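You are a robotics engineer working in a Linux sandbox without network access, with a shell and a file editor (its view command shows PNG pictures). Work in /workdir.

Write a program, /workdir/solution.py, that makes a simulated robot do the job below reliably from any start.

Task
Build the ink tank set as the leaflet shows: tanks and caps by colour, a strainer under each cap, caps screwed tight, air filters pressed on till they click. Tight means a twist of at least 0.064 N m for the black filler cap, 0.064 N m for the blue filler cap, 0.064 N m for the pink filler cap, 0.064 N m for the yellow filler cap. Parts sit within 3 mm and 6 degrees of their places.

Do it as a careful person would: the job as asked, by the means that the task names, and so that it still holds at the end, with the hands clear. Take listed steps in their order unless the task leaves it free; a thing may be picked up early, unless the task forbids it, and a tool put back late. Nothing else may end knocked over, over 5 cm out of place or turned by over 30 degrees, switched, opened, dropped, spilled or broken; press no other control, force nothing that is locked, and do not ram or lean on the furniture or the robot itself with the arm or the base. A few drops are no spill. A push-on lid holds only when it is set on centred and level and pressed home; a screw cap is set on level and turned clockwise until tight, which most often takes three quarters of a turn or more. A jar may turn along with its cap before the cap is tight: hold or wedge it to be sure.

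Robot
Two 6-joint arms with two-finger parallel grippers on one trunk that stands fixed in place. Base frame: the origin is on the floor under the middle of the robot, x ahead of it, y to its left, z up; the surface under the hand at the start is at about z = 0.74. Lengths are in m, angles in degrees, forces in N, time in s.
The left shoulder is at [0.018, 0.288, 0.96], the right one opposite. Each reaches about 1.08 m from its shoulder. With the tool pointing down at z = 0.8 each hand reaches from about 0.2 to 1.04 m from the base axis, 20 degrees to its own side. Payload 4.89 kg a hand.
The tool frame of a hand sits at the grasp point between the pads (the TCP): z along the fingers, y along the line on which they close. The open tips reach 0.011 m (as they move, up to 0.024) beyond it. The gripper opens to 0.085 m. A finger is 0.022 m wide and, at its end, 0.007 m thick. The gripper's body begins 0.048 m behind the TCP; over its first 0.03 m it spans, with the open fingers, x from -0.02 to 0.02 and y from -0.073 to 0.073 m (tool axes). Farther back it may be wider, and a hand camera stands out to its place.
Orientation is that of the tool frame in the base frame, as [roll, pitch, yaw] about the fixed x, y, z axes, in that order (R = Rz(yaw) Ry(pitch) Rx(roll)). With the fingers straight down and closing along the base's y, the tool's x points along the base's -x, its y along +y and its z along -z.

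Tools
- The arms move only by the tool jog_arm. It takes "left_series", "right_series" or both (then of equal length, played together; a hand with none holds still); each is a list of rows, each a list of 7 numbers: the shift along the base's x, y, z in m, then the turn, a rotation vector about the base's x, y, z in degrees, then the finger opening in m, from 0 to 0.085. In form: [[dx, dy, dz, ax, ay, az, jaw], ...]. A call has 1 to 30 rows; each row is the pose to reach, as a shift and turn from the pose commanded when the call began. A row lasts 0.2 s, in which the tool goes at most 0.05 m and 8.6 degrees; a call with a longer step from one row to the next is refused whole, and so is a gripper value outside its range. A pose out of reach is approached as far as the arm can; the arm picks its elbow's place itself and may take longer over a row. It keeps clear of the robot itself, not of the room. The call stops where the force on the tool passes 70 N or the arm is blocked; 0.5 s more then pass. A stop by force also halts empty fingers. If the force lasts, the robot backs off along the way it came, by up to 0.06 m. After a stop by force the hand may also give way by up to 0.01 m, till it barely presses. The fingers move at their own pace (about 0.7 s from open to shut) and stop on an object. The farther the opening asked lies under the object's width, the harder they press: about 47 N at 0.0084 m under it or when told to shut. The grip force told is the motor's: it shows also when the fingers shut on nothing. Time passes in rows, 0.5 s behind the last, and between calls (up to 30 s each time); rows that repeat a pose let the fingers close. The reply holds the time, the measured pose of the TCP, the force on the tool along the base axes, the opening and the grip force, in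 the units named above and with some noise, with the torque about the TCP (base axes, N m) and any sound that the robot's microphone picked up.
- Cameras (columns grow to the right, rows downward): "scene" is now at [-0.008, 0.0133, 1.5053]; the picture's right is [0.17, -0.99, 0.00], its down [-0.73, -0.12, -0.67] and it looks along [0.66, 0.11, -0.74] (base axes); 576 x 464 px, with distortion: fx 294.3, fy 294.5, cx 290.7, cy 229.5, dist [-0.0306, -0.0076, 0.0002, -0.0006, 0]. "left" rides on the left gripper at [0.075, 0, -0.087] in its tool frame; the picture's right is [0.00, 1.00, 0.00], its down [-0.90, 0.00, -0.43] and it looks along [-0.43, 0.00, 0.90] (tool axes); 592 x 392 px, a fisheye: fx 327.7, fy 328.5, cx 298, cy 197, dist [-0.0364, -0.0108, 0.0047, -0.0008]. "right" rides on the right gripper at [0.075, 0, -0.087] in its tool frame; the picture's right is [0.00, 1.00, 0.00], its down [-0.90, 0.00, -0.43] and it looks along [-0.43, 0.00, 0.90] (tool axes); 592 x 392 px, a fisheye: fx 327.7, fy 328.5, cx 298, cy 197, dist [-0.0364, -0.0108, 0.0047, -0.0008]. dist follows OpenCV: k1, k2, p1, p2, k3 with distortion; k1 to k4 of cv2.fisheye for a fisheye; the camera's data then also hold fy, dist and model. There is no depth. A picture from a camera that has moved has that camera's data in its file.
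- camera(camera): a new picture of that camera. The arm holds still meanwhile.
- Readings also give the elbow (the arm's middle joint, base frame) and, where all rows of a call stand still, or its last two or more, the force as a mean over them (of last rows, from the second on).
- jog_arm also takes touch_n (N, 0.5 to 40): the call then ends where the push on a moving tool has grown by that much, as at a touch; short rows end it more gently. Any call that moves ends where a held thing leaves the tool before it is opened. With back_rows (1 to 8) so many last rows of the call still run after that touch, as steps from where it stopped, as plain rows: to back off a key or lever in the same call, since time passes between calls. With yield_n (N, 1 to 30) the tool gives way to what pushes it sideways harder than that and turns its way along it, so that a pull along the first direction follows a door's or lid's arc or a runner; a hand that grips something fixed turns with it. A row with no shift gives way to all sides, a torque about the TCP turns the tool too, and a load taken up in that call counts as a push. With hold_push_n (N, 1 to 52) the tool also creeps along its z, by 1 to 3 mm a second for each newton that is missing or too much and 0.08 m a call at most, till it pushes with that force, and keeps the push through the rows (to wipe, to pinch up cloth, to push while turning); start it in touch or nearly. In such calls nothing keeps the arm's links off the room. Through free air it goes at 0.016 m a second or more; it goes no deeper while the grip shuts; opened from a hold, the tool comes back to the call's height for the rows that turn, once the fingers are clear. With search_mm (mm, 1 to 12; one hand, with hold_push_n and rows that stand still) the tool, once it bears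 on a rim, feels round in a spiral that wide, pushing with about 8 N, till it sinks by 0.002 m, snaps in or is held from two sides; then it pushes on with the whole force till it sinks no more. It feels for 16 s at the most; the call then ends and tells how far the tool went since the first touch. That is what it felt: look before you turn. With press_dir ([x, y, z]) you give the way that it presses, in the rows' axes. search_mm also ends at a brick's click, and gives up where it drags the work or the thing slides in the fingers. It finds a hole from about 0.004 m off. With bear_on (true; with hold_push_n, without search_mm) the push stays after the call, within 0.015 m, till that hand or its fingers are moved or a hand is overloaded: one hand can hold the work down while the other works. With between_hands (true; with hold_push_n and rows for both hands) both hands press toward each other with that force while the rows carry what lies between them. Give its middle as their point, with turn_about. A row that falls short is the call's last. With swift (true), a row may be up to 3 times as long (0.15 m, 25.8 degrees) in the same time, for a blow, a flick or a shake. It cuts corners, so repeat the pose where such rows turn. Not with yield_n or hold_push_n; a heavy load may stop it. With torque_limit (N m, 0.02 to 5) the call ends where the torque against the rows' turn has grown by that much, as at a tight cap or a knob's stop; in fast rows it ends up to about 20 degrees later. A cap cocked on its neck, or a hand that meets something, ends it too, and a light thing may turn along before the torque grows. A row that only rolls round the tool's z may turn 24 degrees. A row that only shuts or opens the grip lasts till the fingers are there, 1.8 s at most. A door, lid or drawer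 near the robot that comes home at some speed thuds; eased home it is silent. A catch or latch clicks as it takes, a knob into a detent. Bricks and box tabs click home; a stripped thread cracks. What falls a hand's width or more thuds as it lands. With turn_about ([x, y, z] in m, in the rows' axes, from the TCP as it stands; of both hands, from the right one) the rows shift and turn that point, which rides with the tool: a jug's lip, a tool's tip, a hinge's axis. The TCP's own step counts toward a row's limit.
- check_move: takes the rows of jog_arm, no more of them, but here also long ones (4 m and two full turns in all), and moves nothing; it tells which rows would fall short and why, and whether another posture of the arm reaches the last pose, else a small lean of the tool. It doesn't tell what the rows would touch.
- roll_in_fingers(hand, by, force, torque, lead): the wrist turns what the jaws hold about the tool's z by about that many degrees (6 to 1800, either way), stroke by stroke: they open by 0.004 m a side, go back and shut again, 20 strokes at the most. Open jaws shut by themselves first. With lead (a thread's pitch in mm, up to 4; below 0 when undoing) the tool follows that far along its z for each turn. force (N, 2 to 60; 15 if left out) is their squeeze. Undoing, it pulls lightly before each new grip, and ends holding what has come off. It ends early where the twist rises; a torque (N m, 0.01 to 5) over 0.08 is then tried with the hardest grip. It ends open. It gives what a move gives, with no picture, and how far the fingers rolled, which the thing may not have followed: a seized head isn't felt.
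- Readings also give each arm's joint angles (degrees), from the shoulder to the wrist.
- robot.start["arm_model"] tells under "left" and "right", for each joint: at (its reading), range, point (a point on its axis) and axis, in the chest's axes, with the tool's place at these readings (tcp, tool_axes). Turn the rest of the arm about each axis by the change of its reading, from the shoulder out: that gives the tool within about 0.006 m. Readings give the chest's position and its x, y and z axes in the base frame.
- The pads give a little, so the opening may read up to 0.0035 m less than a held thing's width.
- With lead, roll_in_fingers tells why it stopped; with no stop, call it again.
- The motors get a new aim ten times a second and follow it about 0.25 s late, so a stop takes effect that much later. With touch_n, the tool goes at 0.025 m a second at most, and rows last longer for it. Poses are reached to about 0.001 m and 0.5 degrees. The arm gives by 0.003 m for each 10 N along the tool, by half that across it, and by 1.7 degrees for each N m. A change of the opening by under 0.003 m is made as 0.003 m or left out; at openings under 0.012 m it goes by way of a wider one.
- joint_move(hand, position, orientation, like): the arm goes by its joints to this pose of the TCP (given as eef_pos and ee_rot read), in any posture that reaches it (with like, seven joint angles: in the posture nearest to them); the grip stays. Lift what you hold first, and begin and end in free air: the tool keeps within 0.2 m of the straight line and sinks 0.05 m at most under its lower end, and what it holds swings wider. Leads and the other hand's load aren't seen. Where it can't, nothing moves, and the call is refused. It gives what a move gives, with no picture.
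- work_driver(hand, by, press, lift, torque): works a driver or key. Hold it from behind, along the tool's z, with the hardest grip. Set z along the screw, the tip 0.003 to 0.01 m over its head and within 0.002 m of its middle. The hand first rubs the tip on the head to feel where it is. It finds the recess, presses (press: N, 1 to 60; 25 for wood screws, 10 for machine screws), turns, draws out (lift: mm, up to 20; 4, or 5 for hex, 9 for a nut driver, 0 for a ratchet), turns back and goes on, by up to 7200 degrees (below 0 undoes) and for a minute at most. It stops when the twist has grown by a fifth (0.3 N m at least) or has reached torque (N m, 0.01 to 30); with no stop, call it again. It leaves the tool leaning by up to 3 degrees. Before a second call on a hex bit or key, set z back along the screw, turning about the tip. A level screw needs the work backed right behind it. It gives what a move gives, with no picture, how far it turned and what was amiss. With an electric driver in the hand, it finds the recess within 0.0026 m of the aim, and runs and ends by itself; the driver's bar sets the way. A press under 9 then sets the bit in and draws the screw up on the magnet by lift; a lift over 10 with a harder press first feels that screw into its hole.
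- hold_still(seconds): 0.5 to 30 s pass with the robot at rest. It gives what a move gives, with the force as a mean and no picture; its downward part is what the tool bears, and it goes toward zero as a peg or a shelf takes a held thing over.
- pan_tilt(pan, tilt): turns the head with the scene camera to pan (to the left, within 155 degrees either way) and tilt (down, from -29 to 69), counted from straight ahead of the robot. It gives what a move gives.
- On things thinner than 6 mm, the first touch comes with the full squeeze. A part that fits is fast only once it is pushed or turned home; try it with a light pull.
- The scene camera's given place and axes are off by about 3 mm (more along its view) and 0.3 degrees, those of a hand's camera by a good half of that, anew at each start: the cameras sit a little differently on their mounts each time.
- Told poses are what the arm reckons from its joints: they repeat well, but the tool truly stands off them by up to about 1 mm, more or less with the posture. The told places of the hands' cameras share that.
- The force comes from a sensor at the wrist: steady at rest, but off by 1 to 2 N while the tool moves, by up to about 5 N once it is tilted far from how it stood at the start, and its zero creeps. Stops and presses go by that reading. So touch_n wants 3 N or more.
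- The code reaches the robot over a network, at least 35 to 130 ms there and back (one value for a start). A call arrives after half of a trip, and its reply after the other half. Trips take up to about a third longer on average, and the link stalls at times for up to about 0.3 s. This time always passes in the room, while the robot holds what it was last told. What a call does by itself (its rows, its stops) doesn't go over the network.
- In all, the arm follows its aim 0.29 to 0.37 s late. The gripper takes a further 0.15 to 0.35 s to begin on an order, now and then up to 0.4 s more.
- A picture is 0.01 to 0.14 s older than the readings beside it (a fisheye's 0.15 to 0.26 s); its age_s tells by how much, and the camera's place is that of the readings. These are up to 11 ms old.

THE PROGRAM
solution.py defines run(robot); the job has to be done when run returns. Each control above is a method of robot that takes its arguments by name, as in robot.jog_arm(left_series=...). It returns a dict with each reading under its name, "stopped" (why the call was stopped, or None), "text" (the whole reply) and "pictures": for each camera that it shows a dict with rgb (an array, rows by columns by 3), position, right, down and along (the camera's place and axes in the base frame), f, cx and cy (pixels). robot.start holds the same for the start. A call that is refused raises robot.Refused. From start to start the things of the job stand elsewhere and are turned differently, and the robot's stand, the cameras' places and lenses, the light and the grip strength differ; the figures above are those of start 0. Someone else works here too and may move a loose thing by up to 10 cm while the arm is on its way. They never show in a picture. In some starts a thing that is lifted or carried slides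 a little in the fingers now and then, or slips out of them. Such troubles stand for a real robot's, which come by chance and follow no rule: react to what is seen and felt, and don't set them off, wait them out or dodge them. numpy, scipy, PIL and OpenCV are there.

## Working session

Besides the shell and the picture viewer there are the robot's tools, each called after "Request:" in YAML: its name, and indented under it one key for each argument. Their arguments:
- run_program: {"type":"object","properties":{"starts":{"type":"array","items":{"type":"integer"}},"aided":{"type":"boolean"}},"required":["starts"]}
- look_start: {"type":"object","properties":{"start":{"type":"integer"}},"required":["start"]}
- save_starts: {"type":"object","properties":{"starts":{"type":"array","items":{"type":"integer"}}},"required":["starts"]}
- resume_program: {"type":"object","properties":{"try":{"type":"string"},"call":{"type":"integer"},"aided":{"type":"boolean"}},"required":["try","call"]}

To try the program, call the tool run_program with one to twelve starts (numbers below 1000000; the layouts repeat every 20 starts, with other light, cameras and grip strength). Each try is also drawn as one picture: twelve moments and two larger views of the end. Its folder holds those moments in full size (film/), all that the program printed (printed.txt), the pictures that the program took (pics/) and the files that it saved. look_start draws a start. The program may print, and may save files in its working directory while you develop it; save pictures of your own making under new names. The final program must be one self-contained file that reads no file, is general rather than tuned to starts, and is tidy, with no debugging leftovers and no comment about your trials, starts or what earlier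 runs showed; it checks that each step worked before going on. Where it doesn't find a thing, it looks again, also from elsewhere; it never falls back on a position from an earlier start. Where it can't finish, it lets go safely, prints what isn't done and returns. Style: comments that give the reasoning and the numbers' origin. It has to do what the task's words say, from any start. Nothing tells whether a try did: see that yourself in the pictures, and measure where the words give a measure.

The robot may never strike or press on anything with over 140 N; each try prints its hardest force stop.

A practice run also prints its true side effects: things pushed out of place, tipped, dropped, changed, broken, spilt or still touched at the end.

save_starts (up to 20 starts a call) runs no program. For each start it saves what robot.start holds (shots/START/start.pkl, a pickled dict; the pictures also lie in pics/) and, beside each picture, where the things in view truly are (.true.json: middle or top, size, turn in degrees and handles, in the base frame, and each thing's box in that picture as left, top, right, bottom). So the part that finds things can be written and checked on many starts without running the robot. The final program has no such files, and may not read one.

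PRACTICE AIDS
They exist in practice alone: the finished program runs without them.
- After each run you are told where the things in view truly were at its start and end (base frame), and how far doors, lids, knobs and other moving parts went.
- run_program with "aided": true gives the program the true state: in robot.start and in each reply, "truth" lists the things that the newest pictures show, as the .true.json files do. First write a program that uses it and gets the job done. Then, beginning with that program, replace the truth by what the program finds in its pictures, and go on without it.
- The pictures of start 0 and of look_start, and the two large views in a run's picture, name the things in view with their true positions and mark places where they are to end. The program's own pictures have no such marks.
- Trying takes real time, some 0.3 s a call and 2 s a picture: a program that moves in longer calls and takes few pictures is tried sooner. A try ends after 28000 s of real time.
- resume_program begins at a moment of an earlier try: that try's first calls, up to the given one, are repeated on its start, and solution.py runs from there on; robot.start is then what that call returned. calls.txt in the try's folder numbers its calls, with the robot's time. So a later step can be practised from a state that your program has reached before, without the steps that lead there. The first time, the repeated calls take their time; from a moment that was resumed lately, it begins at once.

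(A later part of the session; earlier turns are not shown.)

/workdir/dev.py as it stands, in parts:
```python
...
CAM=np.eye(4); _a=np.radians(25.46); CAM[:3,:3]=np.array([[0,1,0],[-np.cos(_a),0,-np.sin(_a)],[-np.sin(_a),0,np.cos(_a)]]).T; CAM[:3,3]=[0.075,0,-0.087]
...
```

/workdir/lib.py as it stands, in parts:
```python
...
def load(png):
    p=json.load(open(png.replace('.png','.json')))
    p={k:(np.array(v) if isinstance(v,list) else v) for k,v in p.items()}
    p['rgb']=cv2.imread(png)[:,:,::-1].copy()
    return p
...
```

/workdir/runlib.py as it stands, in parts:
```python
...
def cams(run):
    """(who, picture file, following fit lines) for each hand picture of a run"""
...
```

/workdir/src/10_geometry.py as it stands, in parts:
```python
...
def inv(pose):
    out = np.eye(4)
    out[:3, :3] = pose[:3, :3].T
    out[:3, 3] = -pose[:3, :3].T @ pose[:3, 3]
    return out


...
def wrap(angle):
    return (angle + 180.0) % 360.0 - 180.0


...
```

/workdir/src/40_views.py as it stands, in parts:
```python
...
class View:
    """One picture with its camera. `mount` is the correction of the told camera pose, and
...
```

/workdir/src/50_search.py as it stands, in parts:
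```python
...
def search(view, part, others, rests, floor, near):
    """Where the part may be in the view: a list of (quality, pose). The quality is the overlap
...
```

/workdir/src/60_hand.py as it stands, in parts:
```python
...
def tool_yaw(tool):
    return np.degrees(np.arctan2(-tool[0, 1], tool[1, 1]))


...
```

View /workdir/v/m.png

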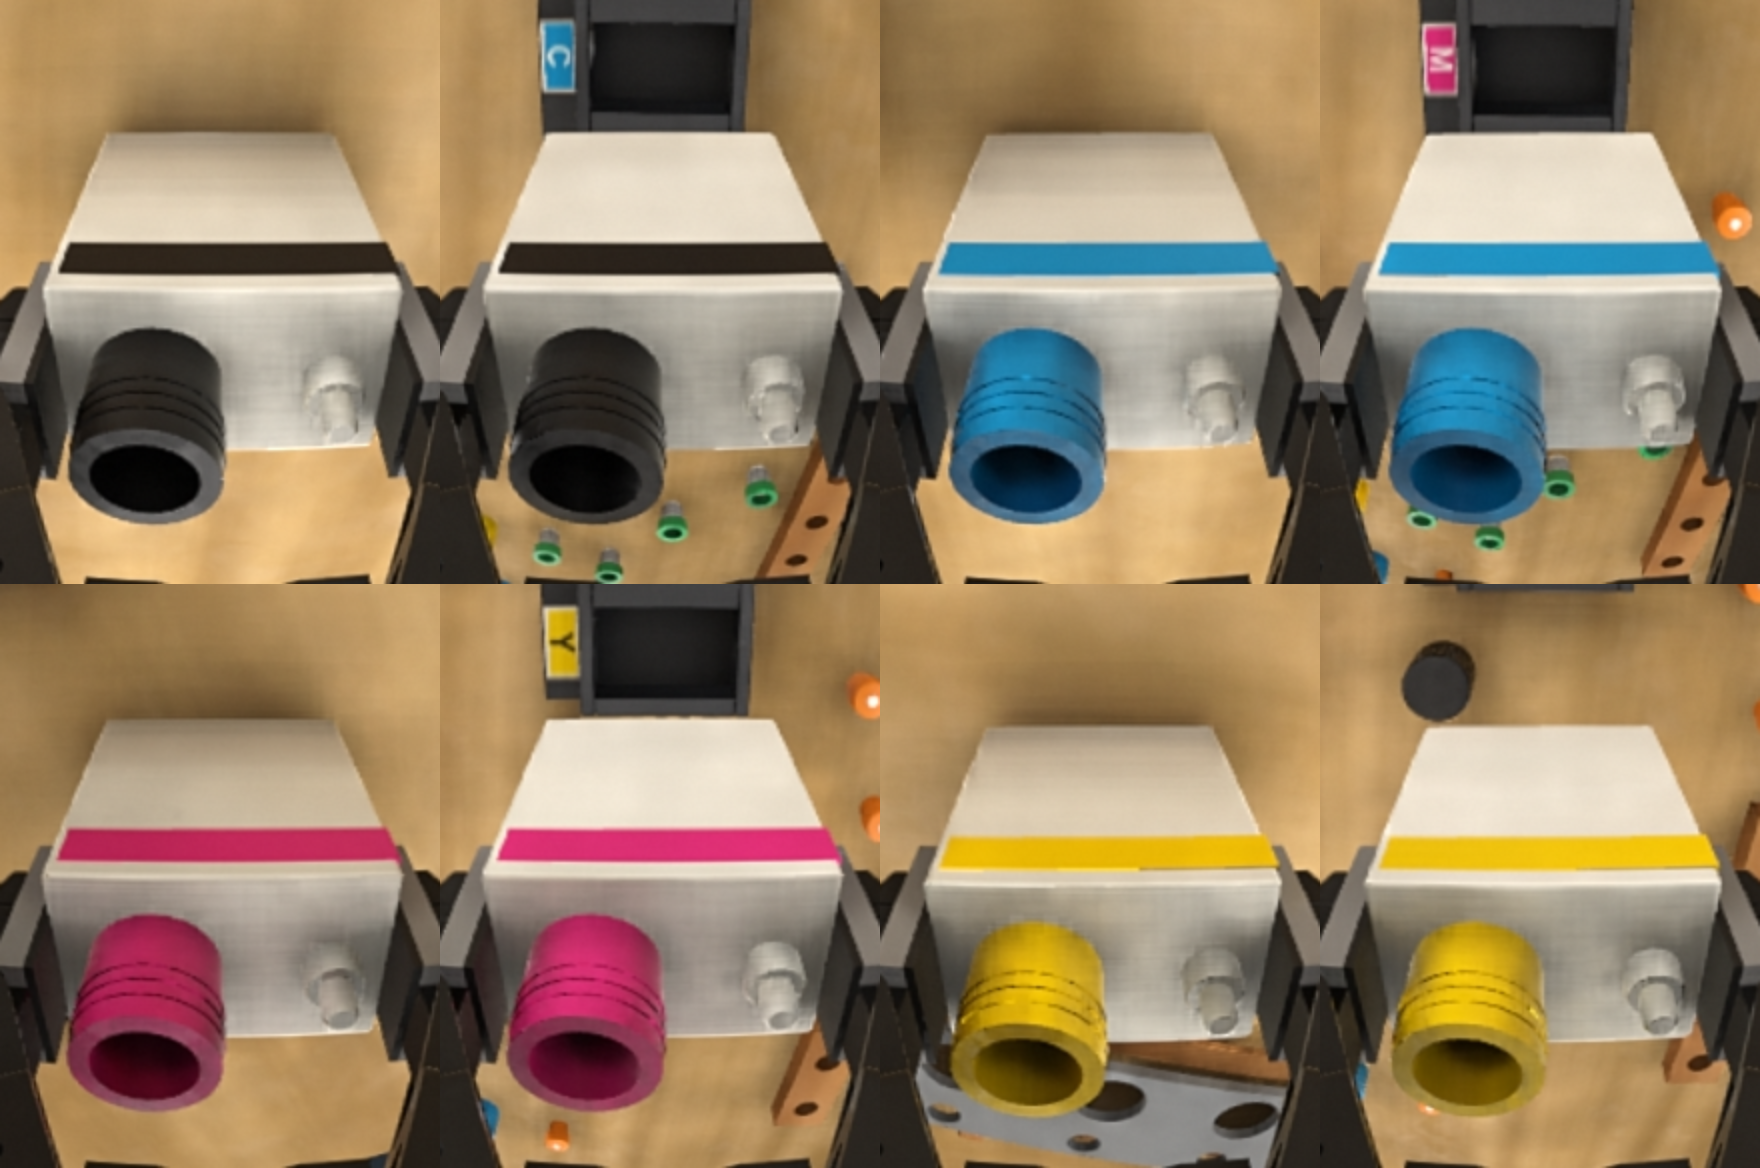

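```bash
cd /workdir && export OMP_NUM_THREADS=1 OPENBLAS_NUM_THREADS=1 && python3 - <<'EOF'
from runlib import *
run='runs/012_start0'; L=open(run+'/printed.txt').read().split('\n')
for c in cams(run)[:62]:
    l=[x for x in L[:c['line']-1] if '->' in x][-1]; m=re.search(r'-> \(([-\d.]+) ([-\d.]+) ([-\d.]+)\) y([-\d.]+)',l); p=np.array([float(m[i]) for i in(1,2,3)])
    v=View(load(c['file'])); t=v.told@inv(CAM); d=t[:3,3]*1000-p
    if c['n']<60 or c['n']>140: print(c['n'],c['hand'],c['who'][:18].ljust(18),p,m[4].rjust(6),'base',d,'tool',d@t[:3,:3],'dyaw %.2f'%wrap(tool_yaw(t)-float(m[4])),json.load(open(c['file'][:-3]+'json')).get('age_s'))
print(open(c['file'][:-3]+'json').read())
EOF
```

```text
3 l look<look<survey   [ 729.3  549.8 1099.8]   -0.2 base [-0.58  0.98  0.65] tool [ 0.78  0.98 -0.4 ] dyaw 0.05 0.167
5 l look<look<survey   [ 560.   550.4 1060.2]   -0.0 base [-0.69  1.    0.57] tool [ 0.78  1.   -0.44] dyaw -0.01 0.186
8 r look<look<survey   [ 559.8 -249.7 1060. ]   -0.1 base [-0.33 -0.04 -0.37] tool [ 0.26 -0.04  0.42] dyaw -0.02 0.241
10 r look<look<survey   [ 730.5 -249.9 1099.9]   -0.1 base [-0.49 -0.33 -0.14] tool [ 0.4  -0.33  0.31] dyaw 0.07 0.233
13 l look<look<survey   [ 559.8  119.8 1060.1]   -0.2 base [-0.85  0.88  0.52] tool [ 0.93  0.88 -0.36] dyaw 0.07 0.179
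16 l look<look<survey   [ 729.5  120.2 1100.3]    0.2 base [-0.42  0.71  0.41] tool [ 0.53  0.71 -0.23] dyaw 0.02 0.177
18 l look<calibrate     [685.6 155.4 879. ] -111.4 base [-0.82  0.96  0.84] tool [ 0.6  -1.12 -0.84] dyaw -0.01 0.165
20 l look<calibrate     [685.5 155.3 879.1]  -11.7 base [-0.68  0.78  0.65] tool [ 0.83  0.62 -0.64] dyaw 0.03 0.192
22 l look<calibrate     [685.5 155.2 879.1]   88.3 base [-0.47  0.99  0.61] tool [-0.97  0.51 -0.61] dyaw 0.03 0.186
25 l look<pick<fetch    [627.9 548.2 862.1]   96.2 base [-0.69  0.81  0.98] tool [-0.88  0.6  -0.98] dyaw -0.00 0.178
29 l look<pick<fetch    [629.2 547.8 806.2]   96.7 base [-0.69  1.11  0.75] tool [-1.19  0.55 -0.75] dyaw -0.01 0.191
33 l look<look<view_set [684.3 174.4 934.3]  -83.2 base [-0.69  0.62  0.67] tool [ 0.69 -0.62 -0.67] dyaw -0.00 0.181
42 l look<look<view_set [697.4 236.  886.2]    6.0 base [-0.34  1.28  0.56] tool [ 0.2   1.31 -0.56] dyaw 0.04 0.17
45 l look<pick<fetch    [602.9 432.1 862.6]   87.4 base [-0.41  0.7   0.55] tool [-0.69  0.44 -0.54] dyaw -0.03 0.184
49 l look<pick<fetch    [605.9 433.4 806.4]   87.9 base [-0.63  0.73  0.75] tool [-0.71  0.65 -0.75] dyaw -0.01 0.165
53 l look<look<view_set [688.6 123.  934.3]  -83.4 base [-0.52  0.9   0.78] tool [ 0.95 -0.42 -0.79] dyaw 0.02 0.18
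144 l look<look<view_set [705.  158.2 892.2]    5.9 base [-0.43  1.2   0.69] tool [ 0.31  1.24 -0.69] dyaw 0.03 0.165
147 l look<pick<fetch    [ 642.  -174.2  799.4]  -29.8 base [-0.44  0.99  0.54] tool [ 0.87  0.64 -0.54] dyaw 0.02 0.167
151 l look<pick<fetch    [ 645.2 -169.7  782.8]  -29.8 base [-0.94  0.93  0.47] tool [ 1.28  0.34 -0.47] dyaw 0.01 0.178
154 l look<look<view_set [686.3 235.7 910.7]    6.0 base [-0.7   0.8   0.48] tool [ 0.62  0.86 -0.48] dyaw -0.00 0.166
163 l look<look<view_set [685.  235.6 892.1]    6.0 base [-0.67  0.65  0.56] tool [ 0.6   0.71 -0.55] dyaw -0.02 0.179
166 l look<pick<fetch    [ 727.1 -123.1  799.3]  -30.0 base [-0.65  0.7   0.49] tool [ 0.91  0.29 -0.49] dyaw 0.02 0.174
170 l look<pick<fetch    [ 728.5 -120.9  782.3]  -30.0 base [-0.48  0.95  0.6 ] tool [ 0.89  0.58 -0.6 ] dyaw 0.05 0.187
173 l look<look<view_set [690.8 182.4 910.3]    6.0 base [-0.61  0.67  0.69] tool [ 0.53  0.73 -0.69] dyaw 0.02 0.178
182 l look<look<view_set [691.7 184.1 891.7]    6.0 base [-0.63  0.78  0.53] tool [ 0.54  0.84 -0.53] dyaw 0.01 0.183
185 l look<pick<fetch    [777.6 -80.1 799.1]  -15.0 base [-0.33  0.72  0.63] tool [ 0.5   0.61 -0.63] dyaw 0.01 0.167
189 l look<pick<fetch    [780.1 -77.3 782.7]  -15.0 base [-0.66  1.    0.95] tool [ 0.9   0.79 -0.95] dyaw 0.01 0.171
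192 l look<look<view_set [696.7 130.7 910.5]    5.8 base [-0.44  0.72  0.68] tool [ 0.37  0.76 -0.68] dyaw 0.05 0.164
201 l look<look<view_set [697.4 131.5 891.9]    6.2 base [-0.59  0.62  0.85] tool [ 0.52  0.68 -0.85] dyaw 0.01 0.192
204 l look<pick<fetch    [ 689.5 -191.4  799.2]  -30.0 base [-0.63  0.82  0.46] tool [ 0.96  0.39 -0.46] dyaw 0.04 0.165
208 l look<pick<fetch    [ 691.1 -189.6  782.1]  -30.0 base [-0.65  1.23  0.85] tool [ 1.18  0.73 -0.84] dyaw 0.03 0.193
211 l look<look<view_set [702.1  78.8 909.8]    6.2 base [-0.42  0.76  0.71] tool [ 0.34  0.8  -0.71] dyaw -0.05 0.195
220 l look<look<view_set [702.6  80.2 891.9]    5.8 base [-0.3   0.98  0.72] tool [ 0.2   1.   -0.72] dyaw 0.01 0.175
223 l look<pick<fetch    [656.1   6.2 798.6]  -74.9 base [-0.56  0.8   0.79] tool [ 0.92 -0.34 -0.79] dyaw -0.01 0.196
227 l look<pick<fetch    [657.3   8.3 775.3]  -74.9 base [-0.68  0.59  0.49] tool [ 0.74 -0.5  -0.49] dyaw -0.00 0.175
230 l look<look<view_set [685.1 235.7 903.1]    6.0 base [-0.75  0.86  0.4 ] tool [ 0.66  0.93 -0.41] dyaw -0.05 0.186
232 l look<look<set_down [796.9 152.1 903.3]  -10.5 base [-0.51  1.04  0.55] tool [ 0.69  0.93 -0.56] dyaw 0.03 0.168
234 l look<look<set_down [796.9 152.1 903.4]  -10.5 base [-0.5   0.98  0.56] tool [ 0.66  0.87 -0.56] dyaw 0.05 0.186
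236 l look<look<set_down [796.9 152.1 903.4]  -10.5 base [-0.5   1.08  0.56] tool [ 0.68  0.97 -0.56] dyaw 0.05 0.181
238 l look<look<set_down [796.9 152.2 903.4]  -10.5 base [-0.5   0.98  0.56] tool [ 0.66  0.87 -0.56] dyaw 0.05 0.166
240 l look<look<set_down [797.7 152.2 903.3]  -10.0 base [-0.76  0.73  0.48] tool [ 0.87  0.58 -0.48] dyaw 0.05 0.174
250 l look<pick<fetch    [798.5 152.2 798.7]  -10.3 base [-0.27  0.97  0.71] tool [ 0.44  0.9  -0.71] dyaw -0.02 0.19
254 l look<pick<fetch    [798.3 153.4 775.1]  -10.3 base [-0.6   0.7   0.59] tool [ 0.72  0.58 -0.59] dyaw -0.03 0.169
257 l look<look<view_set [685.9 234.  902.8]    6.3 base [-0.75  0.91  0.54] tool [ 0.64  0.98 -0.53] dyaw -0.04 0.163
306 l look<look<view_set [686.1 235.4 892.1]    5.9 base [-0.6   0.73  0.49] tool [ 0.52  0.79 -0.49] dyaw 0.05 0.187
309 l look<pick<fetch    [ 598.5 -279.9  798.2]  -45.1 base [-0.58  1.02  0.68] tool [ 1.13  0.31 -0.67] dyaw 0.03 0.177
313 l look<pick<fetch    [ 599.9 -274.3  775.2]  -45.1 base [-0.77  0.79  0.7 ] tool [ 1.1   0.02 -0.7 ] dyaw 0.04 0.166
316 l look<look<view_set [691.1 183.1 903.2]    5.9 base [-0.6   0.77  0.68] tool [ 0.52  0.83 -0.68] dyaw 0.03 0.187
375 l look<look<view_set [690.4 183.7 892.1]    6.1 base [-0.67  1.01  0.71] tool [ 0.57  1.07 -0.71] dyaw -0.02 0.194
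378 l look<pick<fetch    [558.4  14.  798.5]  -30.1 base [-0.74  0.83  0.52] tool [ 1.06  0.35 -0.51] dyaw 0.01 0.186
{"position": [0.4932, 0.0523, 0.8864], "right": [0.5013, 0.8652, -0.0012], "down": [0.7833, -0.4532, 0.4253], "along": [0.3674, -0.2141, -0.9051], "f": 327.7, "cx": 298.0, "cy": 197.0, "fy": 328.5, "dist": [-0.0364, -0.0108, 0.0047, -0.0008], "model": "fisheye", "age_s": 0.186}
```

```bash
cd /workdir && ls && wc -l src/*.py && cat mk.sh && cat src/10_geometry.py src/20_shapes.py src/30_parts.py
```

```text
colstat.py
dev.py
exp1.py
exp2.py
exp3.py
exp4.py
exp5.py
exp6.py
exp7.py
exphead.py
fitdims.py
lib.py
mk.sh
mont.py
mv.py
pics
runlib.py
runs
shots
solution.py
src
start0
t_cal.py
t_dims.py
t_dims2.py
t_hand.py
t_leaf.py
t_loc.py
t_search.py
trace.py
v
   73 src/10_geometry.py
  195 src/20_shapes.py
  142 src/30_parts.py
  225 src/40_views.py
  123 src/50_search.py
  123 src/55_bench.py
  167 src/60_hand.py
  102 src/70_plans.py
  210 src/80_handling.py
  271 src/90_job.py
 1631 total
#!/bin/sh
cd /workdir && cat src/*.py trace.py > solution.py && python3 -m pyflakes solution.py 2>/dev/null; python3 -c "import ast;ast.parse(open('/workdir/solution.py').read())" && wc -l solution.py
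import functools
import itertools
from collections import namedtuple

import cv2
import numpy as np
from scipy import ndimage
from scipy.spatial import Delaunay
from scipy.spatial.transform import Rotation

MM = 0.001
TABLE = 0.74          # height of the table top, from the task's description
UP = np.array([0.0, 0.0, 1.0])


# ---------------------------------------------------------------- poses (4 x 4 matrices)

def shift(x=0.0, y=0.0, z=0.0):
    pose = np.eye(4)
    pose[:3, 3] = x, y, z
    return pose


def turn(x=0.0, y=0.0, z=0.0):
    """The turn by a rotation vector in degrees."""
    pose = np.eye(4)
    pose[:3, :3] = cv2.Rodrigues(np.radians([float(x), float(y), float(z)]))[0]
    return pose


def inv(pose):
    out = np.eye(4)
    out[:3, :3] = pose[:3, :3].T
    out[:3, 3] = -pose[:3, :3].T @ pose[:3, 3]
    return out


def carry(pose, points):
    return np.asarray(points, float) @ pose[:3, :3].T + pose[:3, 3]


def nudged(pose, step):
    """The pose after a shift (mm) and a turn (degrees) along its own axes."""
    return pose @ shift(*(np.asarray(step[:3]) * MM)) @ turn(*step[3:6])


def standing(xy, yaw=0.0, z=TABLE):
    return shift(xy[0], xy[1], z) @ turn(z=yaw)


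def yaw_of(pose):
    return np.degrees(np.arctan2(pose[1, 0], pose[0, 0]))


def lean_of(pose):
    return np.degrees(np.arccos(np.clip(pose[2, 2], -1, 1)))


def turn_between(a, b):
    """The rotation vector (degrees, base axes) that takes pose a to pose b."""
    return Rotation.from_matrix(b[:3, :3] @ a[:3, :3].T).as_rotvec(degrees=True)


def wrap(angle):
    return (angle + 180.0) % 360.0 - 180.0


def norm(v):
    return np.linalg.norm(v, axis=-1)


def unit(v):
    return v / np.maximum(norm(v), 1e-12)[..., None]


# ---------------------------------------------------------------- shapes
# A part is a list of boxes, cylinders and flat marks, given in mm in the part's own frame.
# Each can tell where a ray enters it and which outline it shows to an eye. An outline is a
# set of points, each with its tangent and a direction that points out of the shape.

def line_points(a, b, outward):
    count = int(np.clip(norm(b - a) / (1.6 * MM), 3, 60))
    along = (np.arange(count)[:, None] + 0.5) / count
    return a + (b - a) * along, np.tile(unit(b - a), (count, 1)), np.tile(outward, (count, 1))


def circle_points(centre, radius):
    angle = np.linspace(0, 2 * np.pi, int(np.clip(radius / MM * 5, 20, 56)), endpoint=False)
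    radial = np.stack([np.cos(angle), np.sin(angle), 0 * angle], 1)
    return centre + radius * radial, np.cross(UP, radial), radial


def joined(pieces):
    return [np.concatenate([p[k] for p in pieces] + [np.zeros((0, 3))]) for k in range(3)]


def slab_span(origin, rays, low, high):
    rays = np.where(np.abs(rays) < 1e-12, 1e-12, rays)
    a, b = (low - origin) / rays, (high - origin) / rays
    return np.minimum(a, b), np.maximum(a, b)


def outside(excess):
    """The distance to a solid (below 0 inside it), from how far a point passes each of its bounds."""
    return norm(np.maximum(excess, 0)) + np.minimum(excess.max(-1), 0)


class Box:
    flat = False

    def __init__(self, x, y, z, colour):
        self.ends = np.sort(np.array([x, y, z], float), 1).T * MM
        self.colour = self.edge = colour
        self.corners = np.array(list(itertools.product(*self.ends.T)))

    def gap(self, points):
        return outside(np.abs(points - self.ends.mean(0)) - (self.ends[1] - self.ends[0]) / 2)

    def entry(self, eye, rays):
        near, far = slab_span(eye, rays, *self.ends)
        near, far = near.max(-1), far.min(-1)
        return np.where((near < far) & (near > 0), near, np.inf)

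    def outline(self, eye):
        seen = [eye < self.ends[0], eye > self.ends[1]]
        pieces = []
        for (i, j), p, q in itertools.product(((0, 1), (0, 2), (1, 2)), (0, 1), (0, 1)):
            if seen[p][i] != seen[q][j]:        # between a face that is seen and one that isn't
                ends, outward = self.ends.copy(), np.zeros(3)
                ends[:, i], ends[:, j] = self.ends[p, i], self.ends[q, j]
                outward[i], outward[j] = 2 * p - 1, 2 * q - 1
                pieces.append(line_points(*ends, outward))
        return joined(pieces)


class Cylinder:
    flat = False

    def __init__(self, radius, z, colour, at=(0, 0)):
        self.radius, self.z, self.at = radius * MM, np.array(z) * MM, np.array([*at, 0]) * MM
        self.colour = self.edge = colour
        self.corners = np.concatenate([circle_points(self.at + z * UP, self.radius)[0][::3]
                                       for z in self.z])

    def gap(self, points):
        return outside(np.stack([norm((points - self.at)[:, :2]) - self.radius,
                                 np.abs(points[:, 2] - self.z.mean()) - np.ptp(self.z) / 2], 1))

    def entry(self, eye, rays):
        start = (eye - self.at)[:2]
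        a = np.maximum((rays[..., :2] ** 2).sum(-1), 1e-12)
        b = rays[..., :2] @ start
        square = b * b - a * (start @ start - self.radius ** 2)
        root = np.sqrt(np.maximum(square, 0))
        near, far = slab_span(eye[2], rays[..., 2], *self.z)
        near, far = np.maximum(near, (-b - root) / a), np.minimum(far, (-b + root) / a)
        return np.where((square > 0) & (near < far) & (near > 0), near, np.inf)

    def outline(self, eye):
        pieces = []
        for z, side in zip(self.z, (-1, 1)):
            points, tangents, radial = circle_points(self.at + z * UP, self.radius)
            wall_seen = ((eye - points) * radial).sum(1) > 0
            keep = wall_seen != ((eye[2] - z) * side > 0)
            pieces.append((points[keep], tangents[keep], radial[keep] + side * UP))
        away = (eye - self.at)[:2]
        if norm(away) > self.radius * 1.05:
            for side in (-1, 1):
                angle = np.arctan2(away[1], away[0]) + side * np.arccos(self.radius / norm(away))
                radial = np.array([np.cos(angle), np.sin(angle), 0])
                foot = self.at + self.radius * radial
                pieces.append(line_points(foot + self.z[0] * UP, foot + self.z[1] * UP, radial))
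        return joined(pieces)


class Mark:
    """A flat disc (size: its radius) or rectangle on a face: a label, a dot or a hole's mouth.
    `edge` names the colour by which its outline is found, which lies round it for a hole."""

    flat, corners = True, np.zeros((0, 3))

    def __init__(self, size, at, colour, edge=None, hole=False, facing=(0, 0, 0)):
        self.frame = shift(*np.array(at) * MM) @ turn(*facing)
        self.size, self.colour, self.edge = np.array(size) * MM, colour, edge
        if np.isscalar(size):
            points, tangents, outward = circle_points(np.zeros(3), self.size)
        else:
            x, y = np.diag([*self.size / 2, 0])[:2]
            points, tangents, outward = joined([line_points(u - v, u + v, unit(u))
                                                for u, v in ((x, y), (-x, y), (y, x), (-y, x))])
        axes = self.frame[:3, :3].T
        self.rim = carry(self.frame, points), tangents @ axes, outward @ axes * (-1 if hole else 1)

    def entry(self, eye, rays):
        eye, rays = carry(inv(self.frame), eye), rays @ self.frame[:3, :3]
        distance = -eye[2] / np.minimum(rays[..., 2], -1e-9)
        spot = eye[:2] + rays[..., :2] * distance[..., None]
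        inside = (np.abs(spot) < self.size / 2).all(-1) if self.size.ndim else norm(spot) < self.size
        return np.where(inside & (distance > 0), distance - 0.01 * MM, np.inf)

    def outline(self, eye):
        return self.rim if carry(inv(self.frame), eye)[2] > 0 else joined([])

    def gap(self, points):
        return np.full(len(points), np.inf)


class Shifted:
    """A piece of a fitted part, as a piece of the whole set."""

    def __init__(self, piece, offset):
        self.piece, self.offset = piece, offset
        self.colour, self.edge, self.flat = piece.colour, piece.edge, piece.flat
        self.corners = piece.corners + offset

    def gap(self, points):
        return self.piece.gap(points - self.offset)

    def entry(self, eye, rays):
        return self.piece.entry(eye - self.offset, rays)

    def outline(self, eye):
        points, tangents, outward = self.piece.outline(eye - self.offset)
        return points + self.offset, tangents, outward


def first_hit(shape, eye, rays):
    """For each ray the distance to the shape (inf for a miss) and which piece it meets (-1)."""
    distances = np.stack([s.entry(eye, rays) for s in shape])
    nearest = distances.min(0)
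    return nearest, np.where(np.isfinite(nearest), distances.argmin(0), -1)


def tip_reach(opening):
    """How far the finger tips stand beyond the TCP: 11 mm when open, 24 mm when shut, and in
    between on the arc of the fingers' 57 mm links."""
    return min(24.0, np.sqrt(57.0 ** 2 - (opening / MM / 2 - 5.0) ** 2) - 32.0) * MM


def gripper_shape(opening):
    """Body, pads and links in the tool frame, 1.5 mm or more oversized."""
    half, tip = opening / MM / 2, tip_reach(opening) / MM
    inner = max(half - 12, min(half, 15))
    shape = [Box((-24, 24), (-75, 75), (-80, -44), "hand")]
    for side in (-1, 1):
        shape += [Box((-12.5, 12.5), (side * (half - 0.5), side * (half + 12)),
                      (tip - 40, tip + 1.5), "hand"),
                  Box((-16, 16), (side * (half + 3), side * (half + 26)), (-46, tip - 32), "hand"),
                  Box((-19, 19), (side * inner, side * min(half + 42, 75)), (-46, tip - 42), "hand")]
    return shape


def surface_points(boxes, spacing):
    clouds = []
    for box in boxes:
        axes = [np.linspace(low, high, int((high - low) / spacing) + 2) for low, high in box.ends.T]
        grid = np.stack(np.meshgrid(*axes), -1).reshape(-1, 3)
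        clouds.append(grid[box.gap(grid) > -0.01 * MM])
    return np.concatenate(clouds)


@functools.lru_cache
def hand_points(opening):
    """Points all over the gripper, its camera and its flange, to test for room."""
    behind = [Box((20, 100), (-25, 25), (-125, -72), "hand"),
              Box((-40, 40), (-40, 40), (-190, -80), "hand")]
    return np.concatenate([surface_points(gripper_shape(opening), 7 * MM),
                           surface_points(behind, 14 * MM)])


# ---------------------------------------------------------------- the parts
# Sizes are in mm, measured in close pictures. Each frame has its origin under the part's middle,
# z up, and -y toward the front of the finished set (the holder's label ledge).

INKS = ("black", "blue", "pink", "yellow")      # the leaflet's order, K C M Y
BAYS = (-78, -26, 26, 78)                       # x of the bays' middles
BAY_FLOOR, RIM = 8, 28                          # heights in the holder
SHOULDER, NECK_TOP, PIN_TOP = 70, 92, 83        # heights on a tank
NECK_Y, PIN_Y = -11, 18
PLATE_THICK = 5
COLLAR, STRAINER_TOP = 17, 25                   # a strainer hangs by its collar
CAP_TOP, FILTER_TOP = 24.6, 20
PLATE_TOP = BAY_FLOOR + SHOULDER + PLATE_THICK

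# How each kind is handled, in mm.
#   grip, bite: the height on the part that the pads hold, and how far the tips go past it
#   widths:     what the jaws meet along the part's y and along its x
#   squeeze:    how far under the width the jaws are told to go (4 gives 18 N, 6.5 gives 27 N)
#   seat:       y and z of its place in the holder
#   rest:       how far above that place the fingers leave it, to be screwed or pressed home
#   entry:      how far above `rest` it lands if it misses its hole
#   play:       the step between tries at that hole, a little less than the hole's free width
#   aside:      the hand's shift (tool x, y) at which the camera sees the place past the part
Way = namedtuple("Way", "grip bite widths squeeze seat rest entry play aside")
WAYS = {
    "tank": Way(58, 12, (56, 36), 6, (0, BAY_FLOOR), 0, RIM - BAY_FLOOR, 1.8, (-60, 0)),
    "plate": Way(2.5, 5.5, (55, 204), 6, (0, BAY_FLOOR + SHOULDER), 3, 19, 1.4, (0, 70)),
    "strainer": Way(21.5, 3, (20.2, 20.2), 4.2, (NECK_Y, PLATE_TOP), 0, COLLAR, 1.6, (-20, 0)),
    "cap": Way(17, 6, (28.8, 28.8), 6.5, (NECK_Y, 86), 6, 16.2, 1.3, (-20, 0)),
    "filter": Way(13.5, 6, (17.2, 17.2), 7, (PIN_Y, 84), 1.3, 5.7, 1.1, (-15, 0)),
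}


class Part:
    """A thing on the table. `colour` is the one to look for first, `anchor` the middle of that
    colour, and `rests` the ways in which it can lie (the usual one first). `pose` is where it is,
    if that is known, `trace` where it last was, and `seat` its place in the holder's frame once
    it is fitted."""

    def __init__(self, kind, name, shape, colour, anchor, rests, is_round=False):
        self.kind, self.name, self.shape, self.colour = kind, name, shape, colour
        self.anchor, self.rests, self.is_round = np.array(anchor) * MM, rests, is_round
        self.corners = np.concatenate([piece.corners for piece in shape])
        self.radius = norm(self.corners).max()
        self.way = WAYS.get(kind)
        self.pose = self.trace = self.seat = None

    @property
    def upright(self):
        return lean_of(self.pose) < 20

    @property
    def heights(self):
        return carry(self.pose, self.corners)[:, 2]

    def gaps(self, points):
        """Each point's distance from the part; a rough one if all are far off."""
        local = carry(inv(self.pose), points)
        rough = norm(local) - self.radius
        return rough if rough.min() > 0.08 else np.min([s.gap(local) for s in self.shape], 0)


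def lying(height, *rotation):
    return shift(z=height * MM) @ turn(*rotation)


def make_holder():
    shape = [Box((-104.5, 104.5), (-34.4, 34.4), (0, RIM), "black"),
             Box((-104.5, 104.5), (-52.4, -34), (0, 6), "black")]
    shape += [Mark((32.5, 15.7), (x, -43.5, 6), ink, "label") for x, ink in zip(BAYS, INKS)]
    return Part("holder", "holder", shape, "black", (0, 0, 20), [np.eye(4)])


def make_tank(ink):
    shape = [Box((-17.9, 17.9), (-27.9, 27.9), (3, SHOULDER), "white"),
             Box((-15, 15), (-25, 25), (0, 3), None),
             Cylinder(11, (SHOULDER, NECK_TOP), ink, at=(0, NECK_Y)),
             Cylinder(4.8, (SHOULDER, 76), None, at=(0, PIN_Y)),
             Cylinder(2.3, (76, PIN_TOP), None, at=(0, PIN_Y)),
             Mark(7.8, (0, NECK_Y, NECK_TOP), None, None if ink == "black" else ink, hole=True),
             Mark((30, 45), (0, -27.9, 45.5), None, facing=(90, 0, 0)),
             Mark((35.8, 10), (0, 27.9, 61), ink, facing=(-90, 0, 0))]
    shape += [Mark((10, 53.8), (side * 17.9, 1, 61), ink, facing=(0, side * 90, 0))
              for side in (-1, 1)]
    rests = [np.eye(4), lying(18, 0, 90, 0), lying(18, 0, -90, 0),
             lying(28, 90, 0, 0), lying(28, -90, 0, 0)]
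    return Part("tank", ink + " tank", shape, ink, (0, NECK_Y, 84), rests)


def socket(part, tank):
    """What shows of the spot on a tank that takes this part: the neck or the air pin's top."""
    if part.kind == "filter":
        return [Mark(2.3, (0, PIN_Y, PIN_TOP), "white", "label")]
    return [tank.shape[2], tank.shape[5]]


def make_plate():
    shape = [Box((-102, 102), (-27.5, 27.5), (0, PLATE_THICK), "grey")]
    for x, (y, radius) in itertools.product(BAYS, ((NECK_Y, 12), (PIN_Y, 5.8))):
        shape.append(Mark(radius, (x, y, PLATE_THICK), "hole", "grey", hole=True))
    return Part("plate", "cover plate", shape, "grey", (0, 0, 2.5), [lying(12), np.eye(4)])


def make_strainer():
    shape = [Cylinder(10.2, (COLLAR, STRAINER_TOP), "green"), Cylinder(6.4, (0, COLLAR), "mesh"),
             Mark(6.5, (0, 0, STRAINER_TOP), None, "green", hole=True)]
    rests = [np.eye(4), lying(STRAINER_TOP, 180, 0, 0), lying(6.3, 0, 78, 0)]
    return Part("strainer", "strainer", shape, "green", (0, 0, 22), rests, True)


def make_cap(ink):
    shape = [Cylinder(14.6, (0, CAP_TOP), ink), Mark(12, (0, 0, 0), None, facing=(180, 0, 0))]
    rests = [np.eye(4), lying(CAP_TOP, 180, 0, 0), lying(14.5, 0, 90, 0)]
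    return Part("cap", ink + " cap", shape, ink, (0, 0, 13), rests, True)


def make_filter():
    shape = [Cylinder(8.6, (9, 19.1), "orange"), Cylinder(6.85, (0, 9), "orange"),
             Mark(2.55, (0, 0, 20.9), None, "white"), Mark(4, (0, 0, 0), None, facing=(180, 0, 0))]
    rests = [np.eye(4), lying(FILTER_TOP, 180, 0, 0), lying(8.6, 0, 90, 0)]
    return Part("filter", "air filter", shape, "orange", (0, 0, 11), rests, True)


def make_rack():
    shape = [Box((-100, 100), (-18, 18), (0, 17), "brown")]
    shape += [Mark(8, (x, 0, 17), None) for x in BAYS]
    return Part("rack", "strainer rack", shape, "brown", (0, 0, 12), [np.eye(4)])


def make_stand():
    """The two rails on which the plate lies at first, and the low battens between them."""
    shape = [Box((x - 6, x + 6), (-40, 40), (0, 12), "brown") for x in (-64, 64)]
    shape += [Box((-64, 64), (y - 5, y + 5), (0, 4), "brown") for y in (-29, 29)]
    return Part("stand", "plate stand", shape, "brown", (0, 0, 4), [np.eye(4)])


def make_leaflet():
    """An A3 sheet on a card that leans back by 30 degrees."""
    shape = [Box((-210, 210), (0, 4), (0, 307), "paper")]
    return Part("leaflet", "leaflet", shape, "white", (0, 0, 150), [turn(x=-30)])
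```

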